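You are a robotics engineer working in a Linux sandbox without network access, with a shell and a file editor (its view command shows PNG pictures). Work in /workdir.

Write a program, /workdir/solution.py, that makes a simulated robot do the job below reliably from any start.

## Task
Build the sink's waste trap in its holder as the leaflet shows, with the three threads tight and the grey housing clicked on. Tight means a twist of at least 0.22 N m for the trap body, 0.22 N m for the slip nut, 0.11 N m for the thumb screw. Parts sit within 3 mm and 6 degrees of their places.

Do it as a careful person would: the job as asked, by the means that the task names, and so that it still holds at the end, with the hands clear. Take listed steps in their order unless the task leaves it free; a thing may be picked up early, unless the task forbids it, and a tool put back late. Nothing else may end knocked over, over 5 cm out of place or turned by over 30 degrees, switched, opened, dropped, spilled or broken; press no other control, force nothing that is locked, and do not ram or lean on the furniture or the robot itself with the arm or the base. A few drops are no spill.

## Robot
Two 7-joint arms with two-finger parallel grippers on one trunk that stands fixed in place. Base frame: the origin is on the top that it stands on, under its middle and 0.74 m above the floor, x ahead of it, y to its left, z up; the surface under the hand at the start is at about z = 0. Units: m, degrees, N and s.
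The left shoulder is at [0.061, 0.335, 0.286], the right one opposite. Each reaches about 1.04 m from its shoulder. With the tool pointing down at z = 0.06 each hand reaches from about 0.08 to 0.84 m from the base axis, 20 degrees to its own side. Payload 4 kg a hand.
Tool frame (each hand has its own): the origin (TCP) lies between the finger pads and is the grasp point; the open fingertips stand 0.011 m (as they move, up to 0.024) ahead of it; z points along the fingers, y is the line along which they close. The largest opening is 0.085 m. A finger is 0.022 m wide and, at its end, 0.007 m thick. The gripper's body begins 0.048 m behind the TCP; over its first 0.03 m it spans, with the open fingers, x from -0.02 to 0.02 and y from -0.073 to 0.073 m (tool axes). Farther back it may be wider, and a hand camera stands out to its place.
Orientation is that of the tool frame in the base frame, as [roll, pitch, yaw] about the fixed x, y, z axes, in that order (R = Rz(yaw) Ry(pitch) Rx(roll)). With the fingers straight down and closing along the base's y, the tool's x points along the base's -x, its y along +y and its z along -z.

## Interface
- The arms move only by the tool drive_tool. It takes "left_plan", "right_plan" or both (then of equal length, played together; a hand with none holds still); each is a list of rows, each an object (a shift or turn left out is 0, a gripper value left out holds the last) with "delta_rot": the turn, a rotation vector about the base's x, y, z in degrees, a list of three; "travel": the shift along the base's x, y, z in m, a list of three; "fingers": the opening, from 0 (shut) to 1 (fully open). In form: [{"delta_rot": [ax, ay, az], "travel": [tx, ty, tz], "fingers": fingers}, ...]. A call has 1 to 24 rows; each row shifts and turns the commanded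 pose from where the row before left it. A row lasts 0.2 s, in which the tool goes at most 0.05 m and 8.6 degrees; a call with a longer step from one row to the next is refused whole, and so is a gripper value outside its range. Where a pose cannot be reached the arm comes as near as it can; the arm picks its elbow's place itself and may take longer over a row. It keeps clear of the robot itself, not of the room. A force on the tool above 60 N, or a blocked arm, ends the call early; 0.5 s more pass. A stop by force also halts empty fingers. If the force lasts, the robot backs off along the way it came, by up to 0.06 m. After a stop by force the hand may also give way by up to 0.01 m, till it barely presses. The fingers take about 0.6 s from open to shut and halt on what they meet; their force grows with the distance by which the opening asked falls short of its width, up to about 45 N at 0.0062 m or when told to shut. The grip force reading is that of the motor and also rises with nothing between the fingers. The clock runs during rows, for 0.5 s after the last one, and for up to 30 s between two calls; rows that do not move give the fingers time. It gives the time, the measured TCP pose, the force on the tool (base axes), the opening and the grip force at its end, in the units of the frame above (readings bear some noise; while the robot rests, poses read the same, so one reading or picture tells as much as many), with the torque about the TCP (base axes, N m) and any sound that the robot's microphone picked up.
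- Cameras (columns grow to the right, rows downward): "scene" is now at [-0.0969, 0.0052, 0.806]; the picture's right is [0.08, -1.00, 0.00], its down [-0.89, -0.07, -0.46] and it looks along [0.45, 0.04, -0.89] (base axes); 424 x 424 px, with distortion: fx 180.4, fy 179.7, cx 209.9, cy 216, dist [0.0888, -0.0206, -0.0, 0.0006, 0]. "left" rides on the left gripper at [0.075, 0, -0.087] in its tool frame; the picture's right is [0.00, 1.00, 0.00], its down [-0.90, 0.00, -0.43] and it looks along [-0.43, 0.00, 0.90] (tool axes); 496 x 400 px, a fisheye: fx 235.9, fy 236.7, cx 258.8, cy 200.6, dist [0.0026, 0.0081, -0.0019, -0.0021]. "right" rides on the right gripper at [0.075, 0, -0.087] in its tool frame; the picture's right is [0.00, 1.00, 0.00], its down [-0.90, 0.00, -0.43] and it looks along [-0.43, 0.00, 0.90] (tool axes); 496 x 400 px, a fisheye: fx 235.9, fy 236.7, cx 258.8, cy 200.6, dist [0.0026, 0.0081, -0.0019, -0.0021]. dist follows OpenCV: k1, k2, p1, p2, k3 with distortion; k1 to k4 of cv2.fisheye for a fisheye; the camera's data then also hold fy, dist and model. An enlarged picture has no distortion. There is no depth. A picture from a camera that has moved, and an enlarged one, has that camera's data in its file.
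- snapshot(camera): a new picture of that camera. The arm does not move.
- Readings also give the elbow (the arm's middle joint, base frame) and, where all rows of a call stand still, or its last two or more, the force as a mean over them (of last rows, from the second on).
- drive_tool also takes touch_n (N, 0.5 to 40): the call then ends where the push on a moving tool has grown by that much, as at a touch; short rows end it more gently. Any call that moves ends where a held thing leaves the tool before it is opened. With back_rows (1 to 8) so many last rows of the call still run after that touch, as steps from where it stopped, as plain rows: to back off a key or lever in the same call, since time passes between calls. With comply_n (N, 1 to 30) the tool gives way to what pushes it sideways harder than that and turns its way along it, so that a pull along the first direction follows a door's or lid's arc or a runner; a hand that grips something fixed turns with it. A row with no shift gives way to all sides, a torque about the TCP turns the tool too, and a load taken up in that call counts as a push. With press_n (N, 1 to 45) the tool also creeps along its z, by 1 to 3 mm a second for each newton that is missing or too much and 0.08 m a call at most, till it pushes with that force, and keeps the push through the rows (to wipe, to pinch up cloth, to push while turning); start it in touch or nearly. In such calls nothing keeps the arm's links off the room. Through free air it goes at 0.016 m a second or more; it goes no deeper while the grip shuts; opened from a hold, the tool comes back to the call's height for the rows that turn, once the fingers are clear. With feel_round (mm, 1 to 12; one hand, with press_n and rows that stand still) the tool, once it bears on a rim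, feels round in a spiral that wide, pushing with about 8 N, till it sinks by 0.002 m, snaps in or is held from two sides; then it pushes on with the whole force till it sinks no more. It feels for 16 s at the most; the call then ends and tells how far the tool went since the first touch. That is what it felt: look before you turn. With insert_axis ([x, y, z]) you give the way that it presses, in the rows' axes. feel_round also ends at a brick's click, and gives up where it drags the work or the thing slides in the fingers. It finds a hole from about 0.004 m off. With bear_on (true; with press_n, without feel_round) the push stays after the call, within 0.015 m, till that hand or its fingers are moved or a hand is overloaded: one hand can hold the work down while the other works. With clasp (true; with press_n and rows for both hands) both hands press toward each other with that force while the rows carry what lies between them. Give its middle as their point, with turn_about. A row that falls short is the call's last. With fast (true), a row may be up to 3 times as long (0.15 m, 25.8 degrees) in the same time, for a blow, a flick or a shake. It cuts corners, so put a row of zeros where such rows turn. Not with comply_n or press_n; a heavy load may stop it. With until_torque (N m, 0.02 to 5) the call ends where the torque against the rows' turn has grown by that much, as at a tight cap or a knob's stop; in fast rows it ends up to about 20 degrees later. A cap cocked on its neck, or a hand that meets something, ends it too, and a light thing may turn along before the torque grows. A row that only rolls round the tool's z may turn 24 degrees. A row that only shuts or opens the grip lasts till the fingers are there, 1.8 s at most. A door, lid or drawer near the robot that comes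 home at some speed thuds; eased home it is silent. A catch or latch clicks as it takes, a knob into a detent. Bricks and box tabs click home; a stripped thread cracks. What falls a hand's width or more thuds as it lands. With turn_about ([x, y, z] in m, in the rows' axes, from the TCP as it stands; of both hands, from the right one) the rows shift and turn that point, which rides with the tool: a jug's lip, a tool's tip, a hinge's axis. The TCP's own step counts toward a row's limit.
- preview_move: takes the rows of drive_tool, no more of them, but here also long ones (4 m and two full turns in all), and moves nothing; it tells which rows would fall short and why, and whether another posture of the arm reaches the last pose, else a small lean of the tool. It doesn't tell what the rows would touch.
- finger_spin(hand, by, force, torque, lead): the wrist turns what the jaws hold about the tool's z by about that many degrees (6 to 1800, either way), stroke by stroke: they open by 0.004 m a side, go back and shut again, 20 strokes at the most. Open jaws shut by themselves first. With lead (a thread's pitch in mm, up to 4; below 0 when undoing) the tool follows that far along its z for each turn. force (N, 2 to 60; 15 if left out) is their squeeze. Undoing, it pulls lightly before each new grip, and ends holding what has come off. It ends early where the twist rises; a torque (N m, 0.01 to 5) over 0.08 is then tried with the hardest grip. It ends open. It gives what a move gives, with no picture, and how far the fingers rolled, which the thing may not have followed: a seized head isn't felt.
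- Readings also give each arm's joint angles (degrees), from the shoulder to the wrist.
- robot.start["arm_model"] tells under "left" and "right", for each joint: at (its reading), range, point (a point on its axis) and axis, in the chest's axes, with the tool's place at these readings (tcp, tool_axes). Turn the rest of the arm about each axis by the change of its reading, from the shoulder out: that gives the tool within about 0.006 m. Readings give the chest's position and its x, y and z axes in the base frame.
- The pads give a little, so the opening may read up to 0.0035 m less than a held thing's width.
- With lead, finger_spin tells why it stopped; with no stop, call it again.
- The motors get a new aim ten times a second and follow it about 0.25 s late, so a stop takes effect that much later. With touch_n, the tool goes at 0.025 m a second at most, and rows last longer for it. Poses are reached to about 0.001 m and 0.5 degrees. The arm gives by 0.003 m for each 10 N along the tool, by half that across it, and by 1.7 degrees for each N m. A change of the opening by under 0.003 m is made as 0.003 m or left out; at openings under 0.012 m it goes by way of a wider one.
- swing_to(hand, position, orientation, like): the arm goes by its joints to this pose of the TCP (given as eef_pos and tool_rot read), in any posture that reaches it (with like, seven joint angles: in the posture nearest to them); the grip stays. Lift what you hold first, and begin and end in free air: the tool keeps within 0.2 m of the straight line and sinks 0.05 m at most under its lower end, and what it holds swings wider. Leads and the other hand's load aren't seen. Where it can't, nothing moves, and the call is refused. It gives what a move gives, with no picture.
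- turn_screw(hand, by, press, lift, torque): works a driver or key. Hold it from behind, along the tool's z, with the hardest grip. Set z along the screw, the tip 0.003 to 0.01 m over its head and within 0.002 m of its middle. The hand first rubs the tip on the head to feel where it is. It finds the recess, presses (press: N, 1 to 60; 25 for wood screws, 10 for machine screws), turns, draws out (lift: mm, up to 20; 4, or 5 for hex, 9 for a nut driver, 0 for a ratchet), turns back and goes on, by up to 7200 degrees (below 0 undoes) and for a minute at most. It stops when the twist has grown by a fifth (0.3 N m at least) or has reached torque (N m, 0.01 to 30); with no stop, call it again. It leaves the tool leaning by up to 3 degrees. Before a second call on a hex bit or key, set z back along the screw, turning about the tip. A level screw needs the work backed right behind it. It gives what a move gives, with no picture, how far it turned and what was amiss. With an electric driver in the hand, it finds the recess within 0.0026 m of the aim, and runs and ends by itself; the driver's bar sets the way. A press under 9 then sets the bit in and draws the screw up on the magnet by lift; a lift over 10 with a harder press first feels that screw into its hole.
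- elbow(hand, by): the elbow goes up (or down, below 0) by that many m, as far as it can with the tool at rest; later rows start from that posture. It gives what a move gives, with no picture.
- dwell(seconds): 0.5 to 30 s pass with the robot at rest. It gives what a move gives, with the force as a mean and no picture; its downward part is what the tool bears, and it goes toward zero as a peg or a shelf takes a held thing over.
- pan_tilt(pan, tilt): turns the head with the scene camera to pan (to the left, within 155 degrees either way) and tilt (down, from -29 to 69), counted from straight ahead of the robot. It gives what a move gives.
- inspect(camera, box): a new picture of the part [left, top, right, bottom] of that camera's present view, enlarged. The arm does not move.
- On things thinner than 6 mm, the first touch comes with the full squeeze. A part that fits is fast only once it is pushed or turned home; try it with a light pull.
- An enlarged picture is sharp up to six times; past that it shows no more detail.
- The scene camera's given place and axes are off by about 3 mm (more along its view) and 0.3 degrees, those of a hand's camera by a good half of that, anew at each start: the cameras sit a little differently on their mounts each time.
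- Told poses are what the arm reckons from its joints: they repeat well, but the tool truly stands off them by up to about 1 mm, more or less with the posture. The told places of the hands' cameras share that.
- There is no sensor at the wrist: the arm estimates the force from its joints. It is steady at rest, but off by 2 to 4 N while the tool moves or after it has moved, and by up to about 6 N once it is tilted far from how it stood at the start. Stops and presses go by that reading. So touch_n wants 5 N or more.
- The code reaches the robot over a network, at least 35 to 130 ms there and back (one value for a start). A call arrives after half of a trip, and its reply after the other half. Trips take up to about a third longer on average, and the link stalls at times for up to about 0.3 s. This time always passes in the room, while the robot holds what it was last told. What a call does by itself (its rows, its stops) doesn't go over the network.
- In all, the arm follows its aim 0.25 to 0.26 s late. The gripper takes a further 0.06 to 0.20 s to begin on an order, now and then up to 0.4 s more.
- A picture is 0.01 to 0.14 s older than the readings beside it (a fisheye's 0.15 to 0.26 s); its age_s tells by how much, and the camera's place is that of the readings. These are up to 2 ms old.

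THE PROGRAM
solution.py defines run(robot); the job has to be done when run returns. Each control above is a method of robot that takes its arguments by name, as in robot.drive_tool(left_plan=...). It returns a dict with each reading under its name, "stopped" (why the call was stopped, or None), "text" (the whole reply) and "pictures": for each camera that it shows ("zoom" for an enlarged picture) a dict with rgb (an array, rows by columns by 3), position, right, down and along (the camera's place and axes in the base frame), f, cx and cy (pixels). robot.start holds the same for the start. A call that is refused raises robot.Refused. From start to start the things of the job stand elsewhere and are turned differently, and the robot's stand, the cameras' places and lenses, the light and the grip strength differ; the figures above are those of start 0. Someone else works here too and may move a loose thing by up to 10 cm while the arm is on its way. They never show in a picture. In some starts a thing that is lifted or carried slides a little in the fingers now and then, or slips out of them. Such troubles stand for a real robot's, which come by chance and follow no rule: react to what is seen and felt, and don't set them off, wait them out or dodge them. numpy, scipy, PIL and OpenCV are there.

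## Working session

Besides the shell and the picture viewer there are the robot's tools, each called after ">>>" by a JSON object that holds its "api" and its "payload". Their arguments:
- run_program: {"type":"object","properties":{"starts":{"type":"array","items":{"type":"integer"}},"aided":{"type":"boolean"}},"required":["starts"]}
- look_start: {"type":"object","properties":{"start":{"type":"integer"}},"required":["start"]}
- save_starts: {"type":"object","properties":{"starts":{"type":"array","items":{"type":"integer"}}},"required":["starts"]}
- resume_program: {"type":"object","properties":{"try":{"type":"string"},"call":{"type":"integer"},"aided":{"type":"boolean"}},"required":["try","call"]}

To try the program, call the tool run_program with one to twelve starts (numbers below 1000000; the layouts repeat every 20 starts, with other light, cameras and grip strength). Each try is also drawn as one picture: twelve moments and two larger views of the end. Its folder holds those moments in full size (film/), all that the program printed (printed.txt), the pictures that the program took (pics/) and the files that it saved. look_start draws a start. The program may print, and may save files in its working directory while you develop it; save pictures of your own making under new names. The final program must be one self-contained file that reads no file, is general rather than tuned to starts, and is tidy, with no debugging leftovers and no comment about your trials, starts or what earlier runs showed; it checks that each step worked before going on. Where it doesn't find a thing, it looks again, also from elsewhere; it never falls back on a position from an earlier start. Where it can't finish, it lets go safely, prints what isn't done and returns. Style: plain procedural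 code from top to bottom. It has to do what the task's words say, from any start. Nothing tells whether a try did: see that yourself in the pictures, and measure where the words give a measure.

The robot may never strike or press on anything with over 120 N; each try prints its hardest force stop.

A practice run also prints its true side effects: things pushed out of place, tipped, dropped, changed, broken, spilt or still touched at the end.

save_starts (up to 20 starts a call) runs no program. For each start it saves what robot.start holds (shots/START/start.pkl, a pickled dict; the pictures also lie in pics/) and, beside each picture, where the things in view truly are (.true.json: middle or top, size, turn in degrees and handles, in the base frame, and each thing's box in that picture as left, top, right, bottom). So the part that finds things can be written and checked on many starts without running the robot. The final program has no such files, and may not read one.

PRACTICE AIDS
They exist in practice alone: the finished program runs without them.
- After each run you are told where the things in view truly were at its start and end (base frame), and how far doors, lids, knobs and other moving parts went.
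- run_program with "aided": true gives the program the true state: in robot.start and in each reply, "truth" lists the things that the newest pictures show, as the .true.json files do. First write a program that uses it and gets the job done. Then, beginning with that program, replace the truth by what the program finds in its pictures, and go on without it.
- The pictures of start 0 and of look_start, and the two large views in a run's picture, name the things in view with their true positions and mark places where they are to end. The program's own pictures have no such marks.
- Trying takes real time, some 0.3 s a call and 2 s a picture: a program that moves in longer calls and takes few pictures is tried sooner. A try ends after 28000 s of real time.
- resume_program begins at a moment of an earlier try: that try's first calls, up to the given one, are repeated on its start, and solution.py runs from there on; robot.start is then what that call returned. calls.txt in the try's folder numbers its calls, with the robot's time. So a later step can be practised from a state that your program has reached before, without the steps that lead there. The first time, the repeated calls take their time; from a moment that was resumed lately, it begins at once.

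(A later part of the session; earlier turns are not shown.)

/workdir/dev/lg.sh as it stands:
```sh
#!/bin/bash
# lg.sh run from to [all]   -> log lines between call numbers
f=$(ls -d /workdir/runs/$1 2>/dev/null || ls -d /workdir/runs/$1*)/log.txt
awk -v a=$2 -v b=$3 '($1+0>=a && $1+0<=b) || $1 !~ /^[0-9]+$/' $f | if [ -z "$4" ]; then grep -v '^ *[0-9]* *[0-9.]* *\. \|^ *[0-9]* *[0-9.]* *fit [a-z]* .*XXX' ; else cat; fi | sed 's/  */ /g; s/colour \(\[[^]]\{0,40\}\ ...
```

```bash
cd /workdir/dev; ls; cat build.sh; cat log.py; wc -l p*.py; cat inject.txt until.txt
```

```text
aid.py
bak
build.sh
c1.py
c2.py
c3.py
core.py
dbg.py
e1.py
e10.py
e11.py
e13.py
e14.py
e15.py
e16.py
e17.py
e18.py
e19.py
e2.py
e20.py
e21.py
e22.py
e23.py
e24.py
e25.py
e26.py
e27.py
e28.py
e3.py
e4.py
e5.py
e6.py
e7.py
e8.py
e9.py
ed.py
ex.py
ey.py
f1.py
g1.py
g2.py
g3.py
g4.py
grid.py
inject.txt
k0.py
lg.sh
lib.py
lib0.py
log.py
mont.py
mount0_left.npy
mount0_right.npy
p1.py
p2.py
p3.py
p4.py
p5.py
p6.py
p7.py
q1.py
resume.txt
s1.py
s2.py
s3.py
s4.py
s5.py
s6.py
sb.sh
t1.py
t2.py
t3.py
t4.py
t5.py
t6.py
t7.py
u1.py
u2.py
u3.py
u4.py
u5.py
until.txt
w1.py
w2.py
w3.py
x1.py
x2.py
x3.py
x4.py
x5.py
x6.py
#!/bin/bash
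# build.sh [extra files...]
cd /workdir/dev; cat p[0-9].py "$@" > ../solution.py; cat p[0-9].py dbg.py > core.py; python3 -m py_compile ../solution.py


# ======== development logging
import pickle, time, os, traceback
np.set_printoptions(precision=4, suppress=True, linewidth=200)
TN = {'cup':'trap cup','seal':'cup seal','tube':'dip tube','pipe':'inlet pipe','washer':'pipe washer','gasket':'waste gasket','strainer':'waste strainer','body':'trap body','nut':'slip nut','housing':'waste housing','screw':'thumb screw','block':'screw block'}
L = {'n': 0, 'truth': {}, 'file': None, 'depth': 0, 'cpu': time.process_time(), 'k': 0}
def log(*a):
    if L['file'] is None: L['file'] = open('log.txt', 'w')
    print(f"{L['n']:4d} {job['now'].get('t', 0):7.1f} " + '  ' * L['depth'] + ' '.join(str(x) for x in a), file=L['file'], flush=True)
def mm(v): return '[' + ' '.join(f'{x * 1000:.1f}' for x in v) + ']'
def ps(p): return f"{mm(p[:3, 3])} tilt {angle_between(p[:3, 2], Z):.1f} yaw {heading(p[:3, 0]):.0f}"
def tr(name, pose=None):
    t = L['truth'].get(TN.get(name))
    if not t or t[0] < L['n']: return ''
    t = t[1]
    d = '' if pose is None else ' err ' + mm(middle_of(name, pose) - t['centre'])
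    return f"| TRUE {mm(t['centre'])} tilt {t['tilt']} yaw {t['yaw']} z {mm(t['foot_top_z'])}{d}"
_act = act
def act(name, **arguments):
    cpu = time.process_time() - L['cpu']
    if L['n'] > 1250 or time.time() - L.setdefault('t0', time.time()) > 1100: raise RuntimeError('too long')
    try: r = _act(name, **arguments)
    except Setback as e:
        log('REFUSED', name, e); raise
    L['n'] += 1; L['cpu'] = time.process_time()
    for t in r.get('truth') or []: L['truth'][t['name']] = (L['n'], t)
    hand = arguments.get('hand') or ('left' if 'left_plan' in arguments else 'right' if 'right_plan' in arguments else None)
    opts = {k: (np.round(v, 3).tolist() if isinstance(v, list) else v) for k, v in arguments.items() if k not in ('left_plan', 'right_plan', 'hand', 'position', 'orientation', 'like')}
    rows = arguments.get('left_plan') or arguments.get('right_plan')
    s = f". {name[:6]} {(hand or '-')[0]} " + (f"{len(rows)}r " if rows else '') + (f"f={rows[0]['fingers'] * 85:.1f} " if rows and 'fingers' in rows[0] else '') + (str(opts) if opts else '')
    if hand: s += f" -> {mm(r[hand + '_eef_pos'])} F{np.round(r[hand + '_wrist_force'], 1)} w{r[hand + '_gripper_width'] * 1000:.1f} j7 {r[hand + '_joint angles'][6]:.0f}"
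    if r.get('stopped'): s += f" STOP {r['stopped']}"
    if r.get('heard'): s += f" HEARD {r['heard']}"
    extra = [l for l in r.get('text', '').split('\n') if l and not l.startswith(('t:', 'left', 'right', 'chest', 'head', 'stopped', 'heard'))]
    if name in ('finger_spin',) or 'feel_round' in arguments or 'until_torque' in arguments: s += f" M{r[hand + '_moment']} {extra}"
    if cpu > 1.5: s += f' cpu {cpu:.1f}'
    log(s)
    return r
def picture(tag, view, items):
    L['k'] += 1
    name = f"v{L['n']:04d}_{tag}"
    im = np.ascontiguousarray(view['rgb'][:, :, ::-1]).astype(np.uint8)
    meta = {k: x for k, x in view.items() if isinstance(k, str) and k not in ('rgb', 'tones', *SHADES)}
    meta.update(png=cv2.imencode('.png', im)[1], items=items, table=job['lens'][view['camera']]['table'], tool=tool_of(view['camera']), width=width_of(view['camera']), truth={k: t for k, (n, t) in L['truth'].items() if n == L['n']}, poses=dict(job['poses']), built=list(job['built']))
    pickle.dump(meta, open(name + '.pkl', 'wb'))
    for n, pose, others in items:
        p, w = visible_edges(view, n, pose, others, 2.5 * MM)
        for u in project(view, apply(pose, p)): cv2.circle(im, tuple(int(round(x * 8)) for x in u), 7, (0, 255, 0), -1, cv2.LINE_AA, 3)
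    cv2.putText(im, name, (4, 16), 0, 0.55, (0, 0, 255), 2)
    cv2.imwrite(name + '.jpg', im)
_best_fit = best_fit
def best_fit(views, name, starts, shifts, freedoms, others=(), possible=lambda p: True):
    q, pose = _best_fit(views, name, starts, shifts, freedoms, others, possible)
    if not L.get('held'):
        log(f'fit{len(views)} {name} q={q:.2f}', ps(pose), tr(name, pose))
        for k, view in enumerate(views): picture(name + ['', '_b'][k], view, [(name, pose, others)])
    return q, pose
_has_colour = has_colour
def has_colour(view, name, pose, others=()):
    if name not in RINGS: return True
    points = apply(pose, skin_points(view, name, pose))
    points = points[unhidden(points, view['pose'][:3, 3], others, view['boxes'])]
    L.setdefault('col', []).append(round(float(sample(likeness(view, COLOURS[name]), project(view, points)).mean()), 2) if len(points) > 3 else -1)
    return _has_colour(view, name, pose, others)
_fit_held = fit_held
def fit_held(view, grip):
    before = tool_of(grip['hand']) @ grip['held']
    pose = before
    try:
        L['held'] = True; pose = _fit_held(view, grip)
        q = refine([view], grip['name'], pose, slides(Z), (), 0.5)[0]
        log(f"held {grip['name']} q={q:.2f}", ps(pose), 'moved', mm(pose[:3, 3] - before[:3, 3]), tr(grip['name'], pose))
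        return pose
    finally:
        L['held'] = False; picture('held_' + grip['name'], view, [(grip['name'], pose, ())])
def traced(fn, show=lambda *a: '', result=lambda r: ''):
    def wrapper(*a, **k):
        log(f'> {fn.__name__}', show(*a))
        L['depth'] += 1; L['col'] = []
        try: r = fn(*a, **k)
        except Setback as e:
            log(f'!! {fn.__name__}: {e}', L['col'][:30] or ''); raise
        finally: L['depth'] -= 1
        if result(r): log(f'< {fn.__name__}', result(r), ('colour ' + str(L['col'][:30])) if L['col'] and fn.__name__.startswith('look') else '')
        return r
    return wrapper
def gs(g): return f"{g['name']} {g['hand']} lean {lean_of(g['held']):.0f} w {g['width'] * 1000:.1f} room {g['room'] * 1000:.1f}"
def strs(*a): return ' '.join(gs(x) if isinstance(x, dict) and 'held' in x else x if isinstance(x, str) else '' for x in a)
for _n in 'study search survey look_where_left look_down get_bearings pick_up put_down regrip withdraw line_up find_hexagon set_in press_down grip_in_trap hold_housing release_housing tighten click_housing leave_off let_go stand_over_trap'.split():
    if _n in globals(): globals()[_n] = traced(globals()[_n], strs)
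look_at = traced(look_at, strs, ps); look_in_trap = traced(look_in_trap, strs, ps)
calibrate = traced(calibrate, strs, lambda r: ps(r) + ' mounts ' + ' '.join(mm(job['mount'][h][:3, 3]) + str(Rotation.from_matrix(job['mount'][h][:3, :3]).as_rotvec(degrees=True).round(2)) for h in HANDS))
lower = traced(lower, strs, lambda r: f'{r * 1000:.1f}')
_travel = travel
def travel(hand, joints, pose=None):
    grip = job['load'].get(hand); salt, *drops = open('/workdir/dev/inject.txt').read().split()
    if grip and grip['name'] in drops and grip['name'] not in job.setdefault('dropped', set()):
        rng = np.random.default_rng([int(salt), ORDER.index(grip['name']), int(1e3 * job['poses']['holder'][0, 3]), int(1e3 * (1 + job['poses']['holder'][1, 3]))])
        share, early = rng.uniform(0.05, 0.95), rng.random() < 0.4
        if early or near_axis(forward(hand, joints)[2][:3, 3], 0.05):
            job['dropped'].add(grip['name']); park(other(hand))
            way = [joints_of(hand), *find_way(hand, joints, tool_balls(hand), obstacles())]
            ends = np.cumsum([np.abs(b - a).max() + 1 for a, b in zip(way, way[1:])]); k = int(np.searchsorted(ends, share * ends[-1]))
            for stop in way[1:k + 1]: swing_along(hand, stop)
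            swing_along(hand, way[k + 1] + (way[k] - way[k + 1]) * (ends[k] - share * ends[-1]) / (ends[k] - (ends[k - 1] if k else 0)))
            log('DROP', grip['name'], ps(tool_of(hand) @ grip['held']))
            v = rng.normal(0, 0.008, 3) * [1, 1, 0]
            drive(hand, [{'fingers': min(1, (grip['width'] + 0.014) / 0.085), 'travel': v.tolist()}] + [{'travel': v.tolist()}] + [{}] * 3); squeeze(grip)
            raise Setback('injected drop')
    return _travel(hand, joints, pose)
_identify = identify
def identify(view):
    before = set(job['poses']); _identify(view)
    for n in job['poses']:
        if n not in before: log('found', n, ps(job['poses'][n]))
    log('missing', missing())
_install = traced(install, strs)
def slim(v): return {k: x for k, x in v.items() if isinstance(k, str)} if isinstance(v, dict) else v
def install(name):
    state = {k: v for k, v in job.items() if k not in ('robot', 'now', 'overview')}
    state['now'] = {k: v for k, v in job['now'].items() if k != 'pictures'}
    if L.get('ov') is not job['overview']:
        L['ov'] = job['overview']; L['ovf'] = os.path.abspath(f"overview_{L['n']}.pkl")
        pickle.dump({k: (x.astype(np.float16) if getattr(x, 'ndim', 0) > 1 and x.size > 1000 and x.dtype.kind == 'f' and k != 'table' else x) for k, x in slim(job['overview']).items() if k not in SHADES and k != 'table'} | {'corner': job['overview']['table'][0, 0]}, open(L['ovf'], 'wb'))
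    pickle.dump((L['n'], name, state, os.path.basename(L['ovf'])), open(f"job_{L['n']:04d}_{name}.pkl", 'wb'))
    return _install(name)
def restore(path):
    n, name, state, ovf = pickle.load(open(path, 'rb'))
    job.update(setbacks=0, chance=np.random.default_rng(0), bystanders=state['clutter'], unproven=set()); job.update(state); L['n'] = n
    ov = pickle.load(open(os.path.join(os.path.dirname(path), ovf), 'rb'))
    ov = {k: (x.astype(np.float32) if getattr(x, 'dtype', None) == np.float16 else x) for k, x in ov.items()}
    h, w = ov['shown'].shape; c = ov.pop('corner')
    ov['table'] = np.dstack([*np.meshgrid(c[0] - CELL * np.arange(h), c[1] - CELL * np.arange(w), indexing='ij'), np.zeros((h, w))])
    job['overview'] = dict(ov, boxes=())
    return name
_run = run
def run(robot):
    t0 = time.time()
    try:
        if robot.start['t'] > 0:
            job['robot'] = robot
            import glob
            folder = open('/workdir/dev/resume.txt').read().strip()
            files = [f for pattern in folder.split() for f in sorted(glob.glob(pattern + '/job_*.pkl'))]
            def off(f):
                now = pickle.load(open(f, 'rb'))[2]['now']
                return 0.01 * abs(now['t'] - robot.start['t']) + sum(norm(np.subtract(now[h + '_eef_pos'], robot.start[h + '_eef_pos'])) for h in HANDS)
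            f = min(files, key=off)
            begun = restore(f); job['now'] = {**job['now'], **robot.start}; log('resumed', f)
            for name in ORDER[ORDER.index(begun):]:
                if not persist(install, name) or name in open('/workdir/dev/until.txt').read().split(): break
            persist(leave_off); print('built', job['built'])
        else: _run(robot)
    except Exception:
        log(traceback.format_exc()); print(traceback.format_exc()[-600:])
    log('end; real', round(time.time() - t0), 'cpu', round(time.process_time()))
   322 p1.py
   282 p2.py
   137 p3.py
   437 p4.py
   389 p5.py
   534 p6.py
   407 p7.py
  2508 total
1
none
```

```bash
cd /workdir/dev; cat p7*.py
```

```text
# ---------------------------------------------------------------- building

# Heights of each part's lower end above the table, in mm: where it first meets the trap, where it
# may be let go, the highest at which it counts as put in, and its seat; then the part that guides it.
STEPS = {'cup': (23, 18, 14, 12, 'holder'), 'seal': (74, 74.5, 68, 57.3, 'cup'),
         'tube': (74, 41, 39.5, 37, 'cup'), 'body': (74, 69.5, 69.5, 61, 'cup'),
         'pipe': (143, 101, 99.5, 97, 'body'), 'washer': (193, 193.5, 185, 143, 'pipe'),
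         'nut': (193, 150, 149.5, 129, 'pipe'), 'housing': (193, 179, 178.5, 175, 'pipe'),
         'gasket': (221, 221.5, 220.5, 217.4, 'housing'), 'strainer': (222, 219, 215, 213, 'housing'),
         'screw': (216, 209, 208, 200, 'strainer')}
# Pitch in mm, and the twist to tighten to in N m: about twice the least that counts as tight.
THREADS = {'body': (2, 0.45), 'nut': (2, 0.42), 'screw': (1, 0.2)}
# The height of the dip tube's lower end when it hangs in the cup the wrong way up.
LUGS_UPSIDE_DOWN = 0.055
# How a ring may hang on a rim by one side: its tilt, how far it sags in mm, and its offset in radii.
HANGING = (16, 7.5, 0.05), (26, 6.5, 0.08), (19, 4.5, 0.16), (30, 6, 0.24)
# The turn about the holder at which the body is set on, so that its outlet ends in line with the holder.
BODY_YAW = -71.5
ATTEMPTS = 8


def step_of(name):
    *heights, guide = STEPS[name]
    return dict(zip(('meets', 'release', 'put', 'seat'), np.array(heights) * MM), guide=guide)


def on_axis(height, axes=np.eye(3)):
    return frame(job['poses']['holder'][:3, 3] + height * Z, axes)


def near_axis(place, within):
    return 'holder' in job['poses'] and norm((place - job['poses']['holder'][:3, 3])[:2]) < within


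def in_trap(name):
    return name in STEPS and name in job['poses'] and near_axis(job['poses'][name][:3, 3], 0.012)


def put_in(name):
    pose = job['poses'].get(name)
    return in_trap(name) and high_side(name, pose) < step_of(name)['put'] and (name in RINGS or pose[2, 2] > 0.99)


def poses_in_trap(name):
    """The poses that a part may have on the trap; a ring may also hang by one side."""
    step = step_of(name)
    centre = job['poses'][step['guide']][:3, 3] * [1, 1, 0]
    heights = np.arange(step['seat'] - 2 * MM, step['meets'] + 6 * MM, 3 * MM)
    if name == 'body':
        return [frame(centre + z * Z, about_z(yaw)) for z in heights[::2] for yaw in range(0, 360, 15)]
    poses = [frame(centre + z * Z) for z in heights]
    for tilt, sag, drift in HANGING if name in RINGS else ():
        for out, along, _ in (about_z(yaw).T for yaw in range(0, 360, 30)):
            place = centre + (step['meets'] - sag * MM) * Z + drift * radius_of(name) * out
            poses.append(frame(place, turn(along, tilt)))
    return poses


def trap_as_seen(views, guide):
    """The parts that are built in, moved to where these views show one of them."""
    pose, built = job['poses'][guide], [(n, job['poses'][n]) for n in job['built']]
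    quality, seen = refine(views, guide, pose, slides(X, Y), [(n, p) for n, p in built if n != guide], 1.5)
    shift = (seen - pose)[:3, 3] * (quality > 0.35 and near_axis(seen[:3, 3], 4 * MM))
    return [(n, shifted(p, shift)) for n, p in built]


def look_in_trap(hand, name):
    """Measures a part on the trap, at whatever height it sits; if it is not there, its place is forgotten."""
    def possible(pose):
        offset, tilt = pose[:3, 3] - seat[:3, 3], norm(pose[:2, 2])
        centred = norm(offset[:2]) < 3.5 * MM + 0.5 * radius_of(name) * tilt
        return centred and offset[2] > -3 * MM and not (tilt > 0.03 and buried(name, pose, others))

    step, starts = step_of(name), poses_in_trap(name)
    white_on_white = job['poses'].pop(name, None) is not None and name in ('body', 'nut')
    seat = frame([*job['poses'][step['guide']][:2, 3], step['seat']])
    job['last_seen'][name] = seat[:3, 3]
    shown = [(name, start) for start in starts[::3] + starts[-1:]]
    views, others = [close_up(hand, *shown, margin=5 * MM)], [(n, job['poses'][n]) for n in job['built']]
    if name in RINGS:
        # From one side alone, a ring that hangs aslant looks much like one that lies deeper.
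        views += close_up_from_aside(hand, *shown, margin=5 * MM)
        others = trap_as_seen(views, step['guide'])
    starts = [start for start in starts if has_colour(views[0], name, start, others)] or [seat]
    shifts = np.vstack([lattice(X, Y, 2.3 * MM, 0.75 * MM) + z * MM * Z for z in (-1, 0, 1)])
    level = [start for start in starts if start[2, 2] > 0.999] or [seat]
    freedoms = slides(X, Y, Z) + tilts(Z) * (name == 'body')
    fits = [best_fit(views, name, level, shifts, lambda *_: freedoms, others, possible)]
    if name in RINGS:
        fits.append(best_fit(views, name, starts, shifts, all_freedoms, others, possible))
    quality, pose = max(fits, key=first)
    if not good_fit(name, quality + 0.22 * white_on_white):
        raise Setback(f'the {name} is not to be seen on the trap')
    job['poses'][name] = pose
    return pose


def stand_over_trap(name, yaws=range(0, 360, 45)):
    """Takes an empty hand to where it can see this part on the trap."""
    top = step_of(name)['meets'] + height_of(name)
    tools = [on_axis(top + lift, downward(yaw)) for lift in (0.06, 0.1) for yaw in yaws]
    hand = visit(sorted(HANDS, key=lambda h: norm((tool_of(h) - tools[0])[:3, 3])), tools)
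    if not hand:
        raise Setback('no hand can get over the trap')
    return hand


def line_up(grip):
    """Brings a held part to just above the trap, by a picture that shows both."""
    hand, name = grip['hand'], grip['name']
    meets, put = step_of(name)['meets'], step_of(name)['put']
    guide = step_of(name)['guide']
    top = max(job['poses'][n][2, 3] + height_of(n) for n in ['holder', *job['built']])
    if name == 'body':
        yaws = heading(job['poses']['holder'][:3, 0]) + BODY_YAW + np.array(sorted(range(-150, 151, 30), key=abs))
    else:
        yaws = heading((tool_of(hand) @ grip['held'])[:3, 0]) + wrap(np.arange(0, 360, 30))
    low = meets if name in RINGS else put
    rise = top + 0.025 - low
    room, target, joints = put_down_option(grip, [on_axis(low, about_z(yaw)) for yaw in yaws],
                                           obstacles('holder', *job['built']), rise, 0.012)
    if room < 1.5 * MM:
        raise Setback('there is no room for the hand at the trap')
    travel(hand, joints, shifted(target, rise * Z) @ inverse(grip['held']))
    pose = fit_held(close_up(hand, (name, tool_of(hand) @ grip['held']), margin=0.014), grip)
    place = job['poses'][guide][:2, 3]
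    for gap in (0.012, 0.012, 0.012):
        tool = stood_upright(pose, [*place, meets + gap]) @ inverse(grip['held'])
        if creep(hand, shifted(tool, (tool_of(hand)[2, 3] - tool[2, 3]) * Z)) or creep(hand, tool):
            raise Setback(f'the {name} touched something on its way in')
        drive(hand, [{}] * 3)
        view = close_up(hand, (name, tool_of(hand) @ grip['held']), (guide, job['poses'][guide]), margin=3 * MM)
        before = grip['held']
        pose = fit_held(view, grip)
        others = [(name, pose), *[(n, job['poses'][n]) for n in job['built'] if n != guide]]
        quality, seen = refine([view], guide, job['poses'][guide], slides(X, Y), others, 1.5)
        if quality > 0.35 and near_axis(seen[:3, 3], 4 * MM):
            place = seen[:2, 3]
        if norm((before - grip['held'])[:3] * [0.03, 0.03, 0.03, 1]) < 2 * MM:
            break
    settle(hand, stood_upright(pose, [*place, meets + 4 * MM]) @ inverse(grip['held']), step=0.004)


def height_held(grip):
    return (tool_of(grip['hand']) @ grip['held'])[2, 3]


def lower(grip, height):
    """Lowers a held part straight down until it touches or is at this height."""
    hand = grip['hand']
    creep(hand, shifted(tool_of(hand), (height - height_held(grip)) * Z), touch=6, step=2 * MM)
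    return height_held(grip)


def find_hexagon(grip):
    """Turns the cup on the holder's rim under a light push until its foot drops in."""
    hand = grip['hand']
    way = -np.sign(joints_of(hand)[6]) * -SIDE[hand] or 1
    for _ in range(10):
        if height_held(grip) < step_of('cup')['meets'] - 2.2 * MM:
            return
        foot = (tool_of(hand) @ grip['held'])[:3, 3] - tool_of(hand)[:3, 3]
        drive(hand, [{'delta_rot': [0, 0, 1.4 * way]}] * 5, press_n=7, insert_axis=[0, 0, -1], turn_about=foot.tolist())


def set_in(grip):
    """Puts a held part on the trap, as far as it goes by itself, and lets go of it."""
    hand, name, step = grip['hand'], grip['name'], step_of(grip['name'])
    line_up(grip)
    if name in RINGS:
        tips = placed(tool_of(hand), gripper_balls(grip['width']))
        fall = min((tips[:, 2] - tips[:, 3]).min() - step['release'], height_held(grip) - step['meets'] + 2 * MM)
        creep(hand, shifted(tool_of(hand), -fall * Z), touch=6, step=MM)
    elif lower(grip, step['seat'] - 2 * MM) > step['release']:
        if name == 'tube' and abs(height_held(grip) - LUGS_UPSIDE_DOWN) < 3 * MM:
            grip['held'] = grip['held'] @ frame(height_of(name) * Z, about_y(180))
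            raise Setback('the tube is upside down')
        if name == 'cup':
            find_hexagon(grip)
        else:
            feel_for_hole(hand)
        if lower(grip, step['seat'] - 2 * MM) > step['release']:
            raise Setback(f'the {name} does not go in')
    let_go(hand, 0.05)
    look_in_trap(hand, name)


def caught_on_rim(name):
    return name in RINGS and in_trap(name) and not put_in(name) and near_axis(job['poses'][name][:3, 3], 4 * MM)


def press_down(name):
    """Pushes the side by which a ring has caught down past the rim, with the shut fingers."""
    def fingers_at(radius, height):
        tips = centre + (bore + radius) * out + (step['meets'] + height) * Z
        return frame(tips + tip_reach(0) * Z, tool_of(hand)[:3, :3])

    step, bore = step_of(name), SOLIDS[name][0]['corners'][:, 0].min()
    centre = job['poses'][step['guide']][:3, 3] * [1, 1, 0]
    out = unit(job['poses'][name][:3, 2] * [-1, -1, 0])
    hand = stand_over_trap(name, heading(out) + np.array([90, -90, 70, -70, 110, -110]))
    set_fingers(hand, 0)
    settle(hand, fingers_at(2 * MM, 0.012), 0.7 * MM, 0.012)
    if not creep(hand, fingers_at(2 * MM, 0.5 * MM), touch=8, step=2 * MM):
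        creep(hand, fingers_at(8 * MM, 0.5 * MM), touch=6, step=2 * MM)
        creep(hand, fingers_at(8 * MM, -5 * MM), touch=6, step=2 * MM)
    move(hand, shifted(tool_of(hand), 0.06 * Z), 0.012)
    set_fingers(hand, 0.07)
    look_in_trap(hand, name)


def free_caught_ring(name):
    for _ in range(2):
        if caught_on_rim(name):
            press_down(name)


def grip_in_trap(name, hands=HANDS):
    """Brings open fingers around a part on the trap, from straight above; gives the grip."""
    posts = obstacles(name, 'holder', *job['built'])
    grips = grip_options(name, job['poses'][name], (0,), posts, hands)
    if not grips:
        raise Setback(f'no hand can get at the {name} on the trap')
    near = [grip for grip in grips if norm(tool_of(grip['hand'])[:3, 3] - job['poses'][name][:3, 3]) < 0.25]
    grip = max(near or grips, key=lambda g: min(g['room'], 0.012) - 3e-5 * abs(g['joints'][6]))
    reach_in(grip['hand'], approach(grip))
    return grip


def hold_housing():
    """One hand takes the housing from the side, so that it does not turn with the screw."""
    options = []
    balls, posts = gripper_balls(0.068), obstacles(*ORDER[ORDER.index('pipe'):])
    for hand in HANDS:
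        for yaw in range(0, 360, 10):
            tool = pinch(job['poses']['housing'][:3, 3] + 5 * MM * Z, 0.04, downward(yaw, 89))
            outside = shifted(tool, -0.08 * tool[:3, 2])
            room, joints = posture(hand, [outside, tool], balls, posts)
            options.append((room - 0.005 * abs(tool[0, 2]), hand, joints, outside, tool))
    room, hand, joints, outside, tool = max(options, key=first)
    if room < 0:
        raise Setback('no hand can hold the housing')
    prepare_fingers(hand, 0.068)
    travel(hand, joints, outside)
    job['steadying'] = hand
    pose = job['poses']['housing']
    view = close_up(hand, ('housing', pose))
    quality, seen = refine([view], 'housing', pose, slides(X, Y), neighbours('housing', pose), 1.5)
    tool = shifted(tool, (seen - pose)[:3, 3] * (quality > 0.35))
    if creep(hand, tool, touch=10) > 3 * MM:
        raise Setback('something is in the way beside the housing')
    settle(hand, tool)
    set_fingers(hand, 0.03)
    if abs(width_of(hand) - 0.039) > 4 * MM:
        raise Setback('the fingers did not get hold of the housing')


def release_housing():
    hand = job['steadying']
    set_fingers(hand, 0.068)
    tool = tool_of(hand)
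    inside = 0.08 + (tool[:3, 3] - job['poses']['housing'][:3, 3]) @ tool[:3, 2]
    move(hand, shifted(tool, -max(inside, 0) * tool[:3, 2]), 0.012)
    job['steadying'] = None


def tighten(name):
    """Spins a threaded part down until the twist says that it is tight, and checks its height."""
    pitch, torque = THREADS[name]
    if name == 'screw':
        hold_housing()
    grip = grip_in_trap(name, [hand for hand in HANDS if hand != job['steadying']])
    hand, centre, tight = grip['hand'], tool_of(grip['hand'])[:2, 3], 0
    set_fingers(hand, grip['width'] - 5 * MM)
    if abs(width_of(hand) - grip['width']) > 3.5 * MM:
        del job['poses'][name]
        raise Setback(f'the fingers did not get hold of the {name}')
    lowest = tool_of(hand)[2, 3] - job['poses'][name][2, 3] + step_of(name)['seat']
    for _ in range(9):
        reply = act('finger_spin', hand=hand, by=720, force=20, torque=torque, lead=pitch)
        tool = tool_of(hand)
        if reply['stopped'] and 'torque asked' not in reply['stopped']:
            raise Setback(f"the {name} could not be turned: {reply['stopped']}")
        tight = tight + 1 if reply['stopped'] else 0
        if tight == 2:
            break
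        settle(hand, frame([*centre, max(tool[2, 3], lowest)], aligning(tool[:3, 2], -Z) @ tool[:3, :3]))
    set_fingers(hand, opening_for(grip['width']))
    move(hand, backed(tool_of(hand), 0.06), 0.012, rest=3)
    height = look_in_trap(hand, name)[2, 3]
    if job['steadying']:
        park(hand)
        release_housing()
    if tight < 2 or height > step_of(name)['seat'] + 2.5 * MM:
        raise Setback(f'the {name} is not tight yet')


def click_housing():
    """Pushes the housing down on the pipe with the shut fingers on its hub, until it is heard to click."""
    hand, heard = stand_over_trap('housing'), None
    hub = apply(look_in_trap(hand, 'housing'), SOLIDS['housing'][1]['corners'][:, 1].max() * Z)
    tool = frame(hub + tip_reach(0) * Z, tool_of(hand)[:3, :3])
    set_fingers(hand, 0)
    settle(hand, shifted(tool, 0.025 * Z), MM)
    if creep(hand, shifted(tool, -3 * MM * Z), touch=6, step=2 * MM) > 7 * MM:
        raise Setback('something is in the way over the housing')
    for push in (15, 22, 30, 38):
        heard = heard or drive(hand, [{}] * 6, press_n=push, insert_axis=[0, 0, -1]).get('heard')
    move(hand, shifted(tool, 0.07 * Z), 0.012)
    set_fingers(hand, 0.07)
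    height = look_in_trap(hand, 'housing')[2, 3]
    job['pushes'] += 1
    if height > step_of('housing')['seat'] + 2 * MM or not (heard or job['pushes'] > 1):
        raise Setback('the housing has not clicked on')


def clear_site(names):
    """Moves the loose parts that the growing trap would shut in."""
    for name in names:
        if name in job['poses'] and not job['load'] and name not in job['cleared'] and shut_in(name):
            regrip(name)
        job['cleared'].add(name)


def install(name):
    if name in ('cup', 'body'):
        clear_site(['body'] if name == 'cup' else ORDER[ORDER.index('pipe'):])
    if job['setbacks'] and name not in THREADS and in_trap(name):
        job['last_seen'][name] = job['poses'].pop(name)[:3, 3]
    locate(name)
    free_caught_ring(name)
    if not put_in(name):
        set_in(fetch(name))
        free_caught_ring(name)
    if not put_in(name):
        raise Setback(f'the {name} sits too high')
    if name in THREADS:
        tighten(name)
    elif name == 'housing':
        click_housing()
    if name in RINGS:
        job['poses'][name] = frame([*job['poses'][step_of(name)['guide']][:2, 3], step_of(name)['seat']])
    job['built'].append(name)


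def persist(step, *arguments):
    """Does a step, and after each setback backs off and tries again."""
    for attempt in range(ATTEMPTS):
        job['setbacks'] = attempt
        try:
            step(*arguments)
            return True
        except Setback as trouble:
            print(f'Setback: {trouble}.')
            withdraw()
    return False


def begin(robot):
    no_posts = np.zeros((0, 5))
    job.update(robot=robot, now=robot.start, mount={camera: np.eye(4) for camera in (*HANDS, 'scene')}, lens={},
               poses={}, last_seen={}, unproven=set(), doubts=[], clutter=no_posts, bystanders=no_posts, rail=no_posts,
               load={}, steadying=None, handled=set(), cleared=set(), built=[], pushes=0,
               setbacks=0, chance=np.random.default_rng(0))
    for hand in HANDS:
        lens = job['lens'][hand] = view_of(robot.start['pictures'][hand], hand)
        lens['on_tool'] = inverse(tool_of(hand)) @ lens['told']
        tone = tones(lens['rgb']).reshape(-1, 3)
        lens['table'] = np.median(tone[(tone[:, 1] > 0.03) & (tone[:, 2] > 0.12)], 0)


def clear_the_view():
    """Draws both hands back from over the work and swings them aside."""
    rows = [{'travel': [-0.03, 0, 0.03]}] * 3
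    act('drive_tool', left_plan=rows, right_plan=rows)
    for hand in HANDS:
        swing_along(hand, PARKED)


def leave_off():
    """Puts down what is still held and takes the hands aside."""
    for hand in list(job['load']):
        put_down(hand)
    for hand in HANDS:
        park(hand)


def set_down_here():
    """Lowers what is still held until it bears on something, and lets go of it there."""
    for hand in list(job['load']):
        tool = tool_of(hand)
        creep(hand, shifted(tool, -tool[2, 3] * Z), touch=6)
        let_go(hand)


def run(robot):
    begin(robot)
    if persist(clear_the_view) and persist(get_bearings):
        for name in ORDER:
            if not persist(install, name):
                break
    if not persist(leave_off):
        persist(set_down_here)
    left = [name for name in ORDER if name not in job['built']]
    print('Not done: ' + ', '.join(left) + '.' if left else 'The trap is built, tight and clicked on.')
```

```bash
cd /workdir/dev; W=260 ./lg.sh 071_start219 520 545 all
```

```text
 520 1203.0 . drive_ r 1r f=30.0 -> [347.0 -163.7 180.3] F[ 0.7 0. -1.3] w39.6 j7 5
 520 1203.0 > grip_in_trap screw 
 521 1204.3 . drive_ l 1r f=38.2 -> [157.6 694.1 309.2] F[ 0.4 -0.7 1.9] w37.9 j7 1
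 522 1208.0 . swing_ l -> [533.9 395.3 343.9] F[-1.5 0.9 1.4] w37.9 j7 1
 523 1211.7 . swing_ l -> [347.8 -150.4 359.7] F[ 0.1 -2.5 2.1] w37.9 j7 1
 524 1212.8 . swing_ l -> [348.2 -149.6 330.4] F[-1. -0.2 -0.8] w37.9 j7 0
 525 1213.9 . drive_ l 3r -> [348.1 -149.5 330.1] F[-1.1 -0.2 -0.9] w37.9 j7 0
 525 1213.9 > look_in_trap left screw
 526 1213.9 . inspec - {'camera': 'left', 'box': [217, 144, 299, 227]}
 526 1213.9 fit1 screw q=0.83 [348.8 -149.2 204.9] tilt 0.0 yaw 0 | TRUE [347.0 -150.0 226.0] tilt 0 yaw -2.0 z [205.0 246.0] err [1.8 0.8 -0.6]
 526 1213.9 < look_in_trap [348.8 -149.2 204.9] tilt 0.0 yaw 0 
 527 1218.3 . drive_ l 15r {'touch_n': 10} -> [348.0 -150.1 259.7] F[-0.7 -0.2 0.5] w37.9 j7 0
 528 1219.7 . drive_ l 4r -> [348.9 -149.2 258.8] F[-1.3 -0.3 -0.1] w37.9 j7 0
 529 1221.1 . drive_ l 4r -> [348.7 -149.2 259.5] F[-1.3 -0.8 0.8] w37.9 j7 0
 530 1222.2 . drive_ l 3r {'touch_n': 7} -> [348.7 -149.4 254.0] F[ 0.4 -1.6 1.1] w37.9 j7 0
 531 1223.4 . drive_ l 1r f=15.2 -> [348.1 -149.3 253.9] F[-1.1 -0.3 -2. ] w19.7 j7 0
 532 1271.4 . finger l {'by': 720, 'force': 20, 'torque': 0.2, 'lead': 1} -> [348.1 -150.0 252.3] F[ 0.8 -1.4 -0.7] w29.5 j7 160 M[0.25, 0.16, -0.08] ['fingers rolled: 720.0', 'strokes: 5']
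 533 1272.8 . drive_ l 4r -> [348.9 -149.3 252.4] F[-0.5 -0.8 0.8] w29.5 j7 160
 534 1329.6 . finger l {'by': 720, 'force': 20, 'torque': 0.2, 'lead': 1} -> [347.8 -150.6 251.2] F[-0.3 -0.5 0. ] w29.5 j7 159 M[0.21, -0.02, -0.08] ['fingers rolled: 720.0', 'strokes: 5']
 535 1331.0 . drive_ l 4r -> [348.5 -149.7 251.3] F[-0.8 1. -0.1] w29.5 j7 159
 536 1332.4 . drive_ l 4r -> [348.6 -149.7 251.1] F[ 0. 0.6 -0.1] w29.5 j7 160
 537 1399.5 . finger l {'by': 720, 'force': 20, 'torque': 0.2, 'lead': 1} -> [347.5 -150.0 249.9] F[-0.9 -0.6 1. ] w29.5 j7 151 STOP it turns too hard, or the strokes slip, at about 0.18 N m M[0.1, 0.02, -0.25] ['fingers rolled: 680.0', 'strokes: 6']
 537 1399.5 !! tighten: the screw could not be turned: it turns too hard, or the strokes slip, at about 0.18 N m 
 537 1399.5 !! install: the screw could not be turned: it turns too hard, or the strokes slip, at about 0.18 N m 
 537 1399.5 > withdraw 
 538 1400.3 . drive_ l 1r f=29.5 -> [347.5 -150.0 249.9] F[-0.9 -0.5 1. ] w29.5 j7 151
 539 1403.2 . drive_ l 12r {'touch_n': 15} -> [348.1 -150.1 310.1] F[-1.2 0. 0.1] w29.5 j7 154
 539 1403.2 > release_housing 
 539 1403.2 Traceback (most recent call last):
 File "solution.py", line 2454, in persist
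 step(*arguments)
 ~~~~^^^^^^^^^^^^
 File "solution.py", line 2635, in install
 return _install(name)
 File "solution.py", line 2589, in wrapper
 try: r = fn(*a, **k)
 ~~^^^^^^^^^
 File "solution.py", line 2441, in install
 tighten(name)
 ~~~~~~~^^^^^^
 File "solution.py", line 2589, in wrapper
 try: r = fn(*a, **k)
 ~~^^^^^^^^^
 File "solution.py", line 2386, in tighten
 raise Setback(f"the {name} could not be turned: {reply['stopped']}")
<run_path>.Setback: the screw could not be turned: it turns too hard, or the strokes slip, at about 0.18 N m

During handling of the above exception, another exception occurred:

Traceback (most recent call last):
 File "solution.py", line 2662, in run
 else: _run(robot)
 ~~~~^^^^^^^
 File "solution.py", line 2503, in run
 if not persist(install, name):
 ~~~~~~~^^^^^^^^^^^^^^^
 File "solution.py", line 2458, in persist
 withdraw()
 ~~~~~~~~^^
 File "solution.py", line 2589, in wrapper
 try: r = fn(*a, **k)
 ~~^^^^^^^^^
 File "solution.py", line 2096, in withdraw
 release_housing()
 ~~~~~~~~~~~~~~~^^
 File "solution.py", line 2589, in wrapper
 try: r = fn(*a, **k)
 ~~^^^^^^^^^
 File "solution.py", line 2363, in release_housing
 set_fingers(hand, 0.068)
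 ~~~~~~~~~~~^^^^^^^^^^^^^
 File "solution.py", line 308, in set_fingers
 drive(hand, [{'fingers': float(np.clip(width / 0.085, 0, 1))}])
 ~~~~~^^^^^^^^^^^^^^^^^^^^^^^^^^^^^^^^^^^^^^^^^^^^^^^^^^^^^^^^^^
 File "solution.py", line 271, in drive
 return act('drive_tool', **{hand + '_plan': rows}, **options)
 File "solution.py", line 2530, in act
 if L['n'] > 1250 or time.time() - L.setdefault('t0', time.time()) > 1100: raise RuntimeError('too long')
 ^^^^^^^^^^^^^^^^^^^^^^^^^^^^^^
RuntimeError: too long

 539 1403.2 end; real 1101 cpu 112
```

```bash
cd /workdir/runs; grep -h "finger " */log.txt | grep -o "'torque': [0-9.]*\|STOP [^M]*" | paste -sd' ' | sed "s/'torque'/\n&/g" | grep STOP | sed 's/at about [0-9.]*/at about X/' | sort | uniq -c | sort -rn | head -20; grep -H "too hard" */log.txt | grep finger | cut -c1-260; ls 071_start219; cat 071_start219/printed.txt | tail -20
```

```text
    128 'torque': 0.45 STOP the twist at the wrist rose to the torque asked for  
    122 'torque': 0.42 STOP the twist at the wrist rose to the torque asked for  
     82 'torque': 0.2 STOP the twist at the wrist rose to the torque asked for  
      1 'torque': 0.2 STOP it turns too hard, or the strokes slip, at about X N m  
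071_start219/log.txt: 537  1399.5     . finger l {'by': 720, 'force': 20, 'torque': 0.2, 'lead': 1} -> [347.5 -150.0 249.9] F[-0.9 -0.6  1. ] w29.5 j7 151 STOP it turns too hard, or the strokes slip, at about 0.18 N m M[0.1, 0.02, -0.25] ['fingers rolled: 680.
calls.txt
film
film.png
job_0059_cup.pkl
job_0094_seal.pkl
job_0129_tube.pkl
job_0159_body.pkl
job_0237_pipe.pkl
job_0266_washer.pkl
job_0297_nut.pkl
job_0349_housing.pkl
job_0394_gasket.pkl
job_0428_strainer.pkl
job_0456_screw.pkl
log.txt
overview_59.pkl
pics
printed.txt
solution.py
v0020_holder.jpg
v0020_holder.pkl
v0023_holder.jpg
v0023_holder.pkl
v0027_holder.jpg
v0027_holder.pkl
v0030_holder.jpg
v0030_holder.pkl
v0033_holder.jpg
v0033_holder.pkl
v0036_holder.jpg
v0036_holder.pkl
v0043_holder.jpg
v0043_holder.pkl
v0046_holder.jpg
v0046_holder.pkl
v0050_holder.jpg
v0050_holder.pkl
v0053_holder.jpg
v0053_holder.pkl
v0056_holder.jpg
v0056_holder.pkl
v0059_holder.jpg
v0059_holder.pkl
v0068_cup.jpg
v0068_cup.pkl
v0078_held_cup.jpg
v0078_held_cup.pkl
v0082_held_cup.jpg
v0082_held_cup.pkl
v0094_cup.jpg
v0094_cup.pkl
v0099_seal.jpg
v0099_seal.pkl
v0113_held_seal.jpg
v0113_held_seal.pkl
v0117_held_seal.jpg
v0117_held_seal.pkl
v0129_seal.jpg
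v0129_seal.pkl
v0129_seal_b.jpg
v0129_seal_b.pkl
v0138_tube.jpg
v0138_tube.pkl
v0149_held_tube.jpg
v0149_held_tube.pkl
v0153_held_tube.jpg
v0153_held_tube.pkl
v0159_tube.jpg
v0159_tube.pkl
v0167_body.jpg
v0167_body.pkl
v0178_held_body.jpg
v0178_held_body.pkl
v0183_body.jpg
v0183_body.pkl
v0192_body.jpg
v0192_body.pkl
v0203_held_body.jpg
v0203_held_body.pkl
v0207_held_body.jpg
v0207_held_body.pkl
v0212_body.jpg
v0212_body.pkl
v0216_body.jpg
v0216_body.pkl
v0237_body.jpg
v0237_body.pkl
v0242_pipe.jpg
v0242_pipe.pkl
v0252_held_pipe.jpg
v0252_held_pipe.pkl
v0256_held_pipe.jpg
v0256_held_pipe.pkl
v0266_pipe.jpg
v0266_pipe.pkl
v0275_washer.jpg
v0275_washer.pkl
v0284_held_washer.jpg
v0284_held_washer.pkl
v0288_held_washer.jpg
v0288_held_washer.pkl
v0297_washer.jpg
v0297_washer.pkl
v0297_washer_b.jpg
v0297_washer_b.pkl
v0307_nut.jpg
v0307_nut.pkl
v0321_held_nut.jpg
v0321_held_nut.pkl
v0325_held_nut.jpg
v0325_held_nut.pkl
v0331_nut.jpg
v0331_nut.pkl
v0335_nut.jpg
v0335_nut.pkl
v0349_nut.jpg
v0349_nut.pkl
v0359_housing.jpg
v0359_housing.pkl
v0370_held_housing.jpg
v0370_held_housing.pkl
v0374_held_housing.jpg
v0374_held_housing.pkl
v0383_housing.jpg
v0383_housing.pkl
v0386_housing.jpg
v0386_housing.pkl
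v0394_housing.jpg
v0394_housing.pkl
v0402_gasket.jpg
v0402_gasket.pkl
v0412_held_gasket.jpg
v0412_held_gasket.pkl
v0416_held_gasket.jpg
v0416_held_gasket.pkl
v0428_gasket.jpg
v0428_gasket.pkl
v0428_gasket_b.jpg
v0428_gasket_b.pkl
v0437_strainer.jpg
v0437_strainer.pkl
v0446_held_strainer.jpg
v0446_held_strainer.pkl
v0450_held_strainer.jpg
v0450_held_strainer.pkl
v0456_strainer.jpg
v0456_strainer.pkl
v0465_screw.jpg
v0465_screw.pkl
v0476_held_screw.jpg
v0476_held_screw.pkl
v0477_block.jpg
v0477_block.pkl
v0487_screw.jpg
v0487_screw.pkl
v0491_screw.jpg
v0491_screw.pkl
v0501_held_screw.jpg
v0501_held_screw.pkl
v0505_held_screw.jpg
v0505_held_screw.pkl
v0510_screw.jpg
v0510_screw.pkl
v0526_screw.jpg
v0526_screw.pkl
Setback: the screw could not be turned: it turns too hard, or the strokes slip, at about 0.18 N m.
    ~~~~~~~~~~~^^^^^^^^^^^^^
  File "solution.py", line 308, in set_fingers
    drive(hand, [{'fingers': float(np.clip(width / 0.085, 0, 1))}])
    ~~~~~^^^^^^^^^^^^^^^^^^^^^^^^^^^^^^^^^^^^^^^^^^^^^^^^^^^^^^^^^^
  File "solution.py", line 271, in drive
    return act('drive_tool', **{hand + '_plan': rows}, **options)
  File "solution.py", line 2530, in act
    if L['n'] > 1250 or time.time() - L.setdefault('t0', time.time()) > 1100: raise RuntimeError('too long')
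                                                                              ^^^^^^^^^^^^^^^^^^^^^^^^^^^^^^
RuntimeError: too long
```

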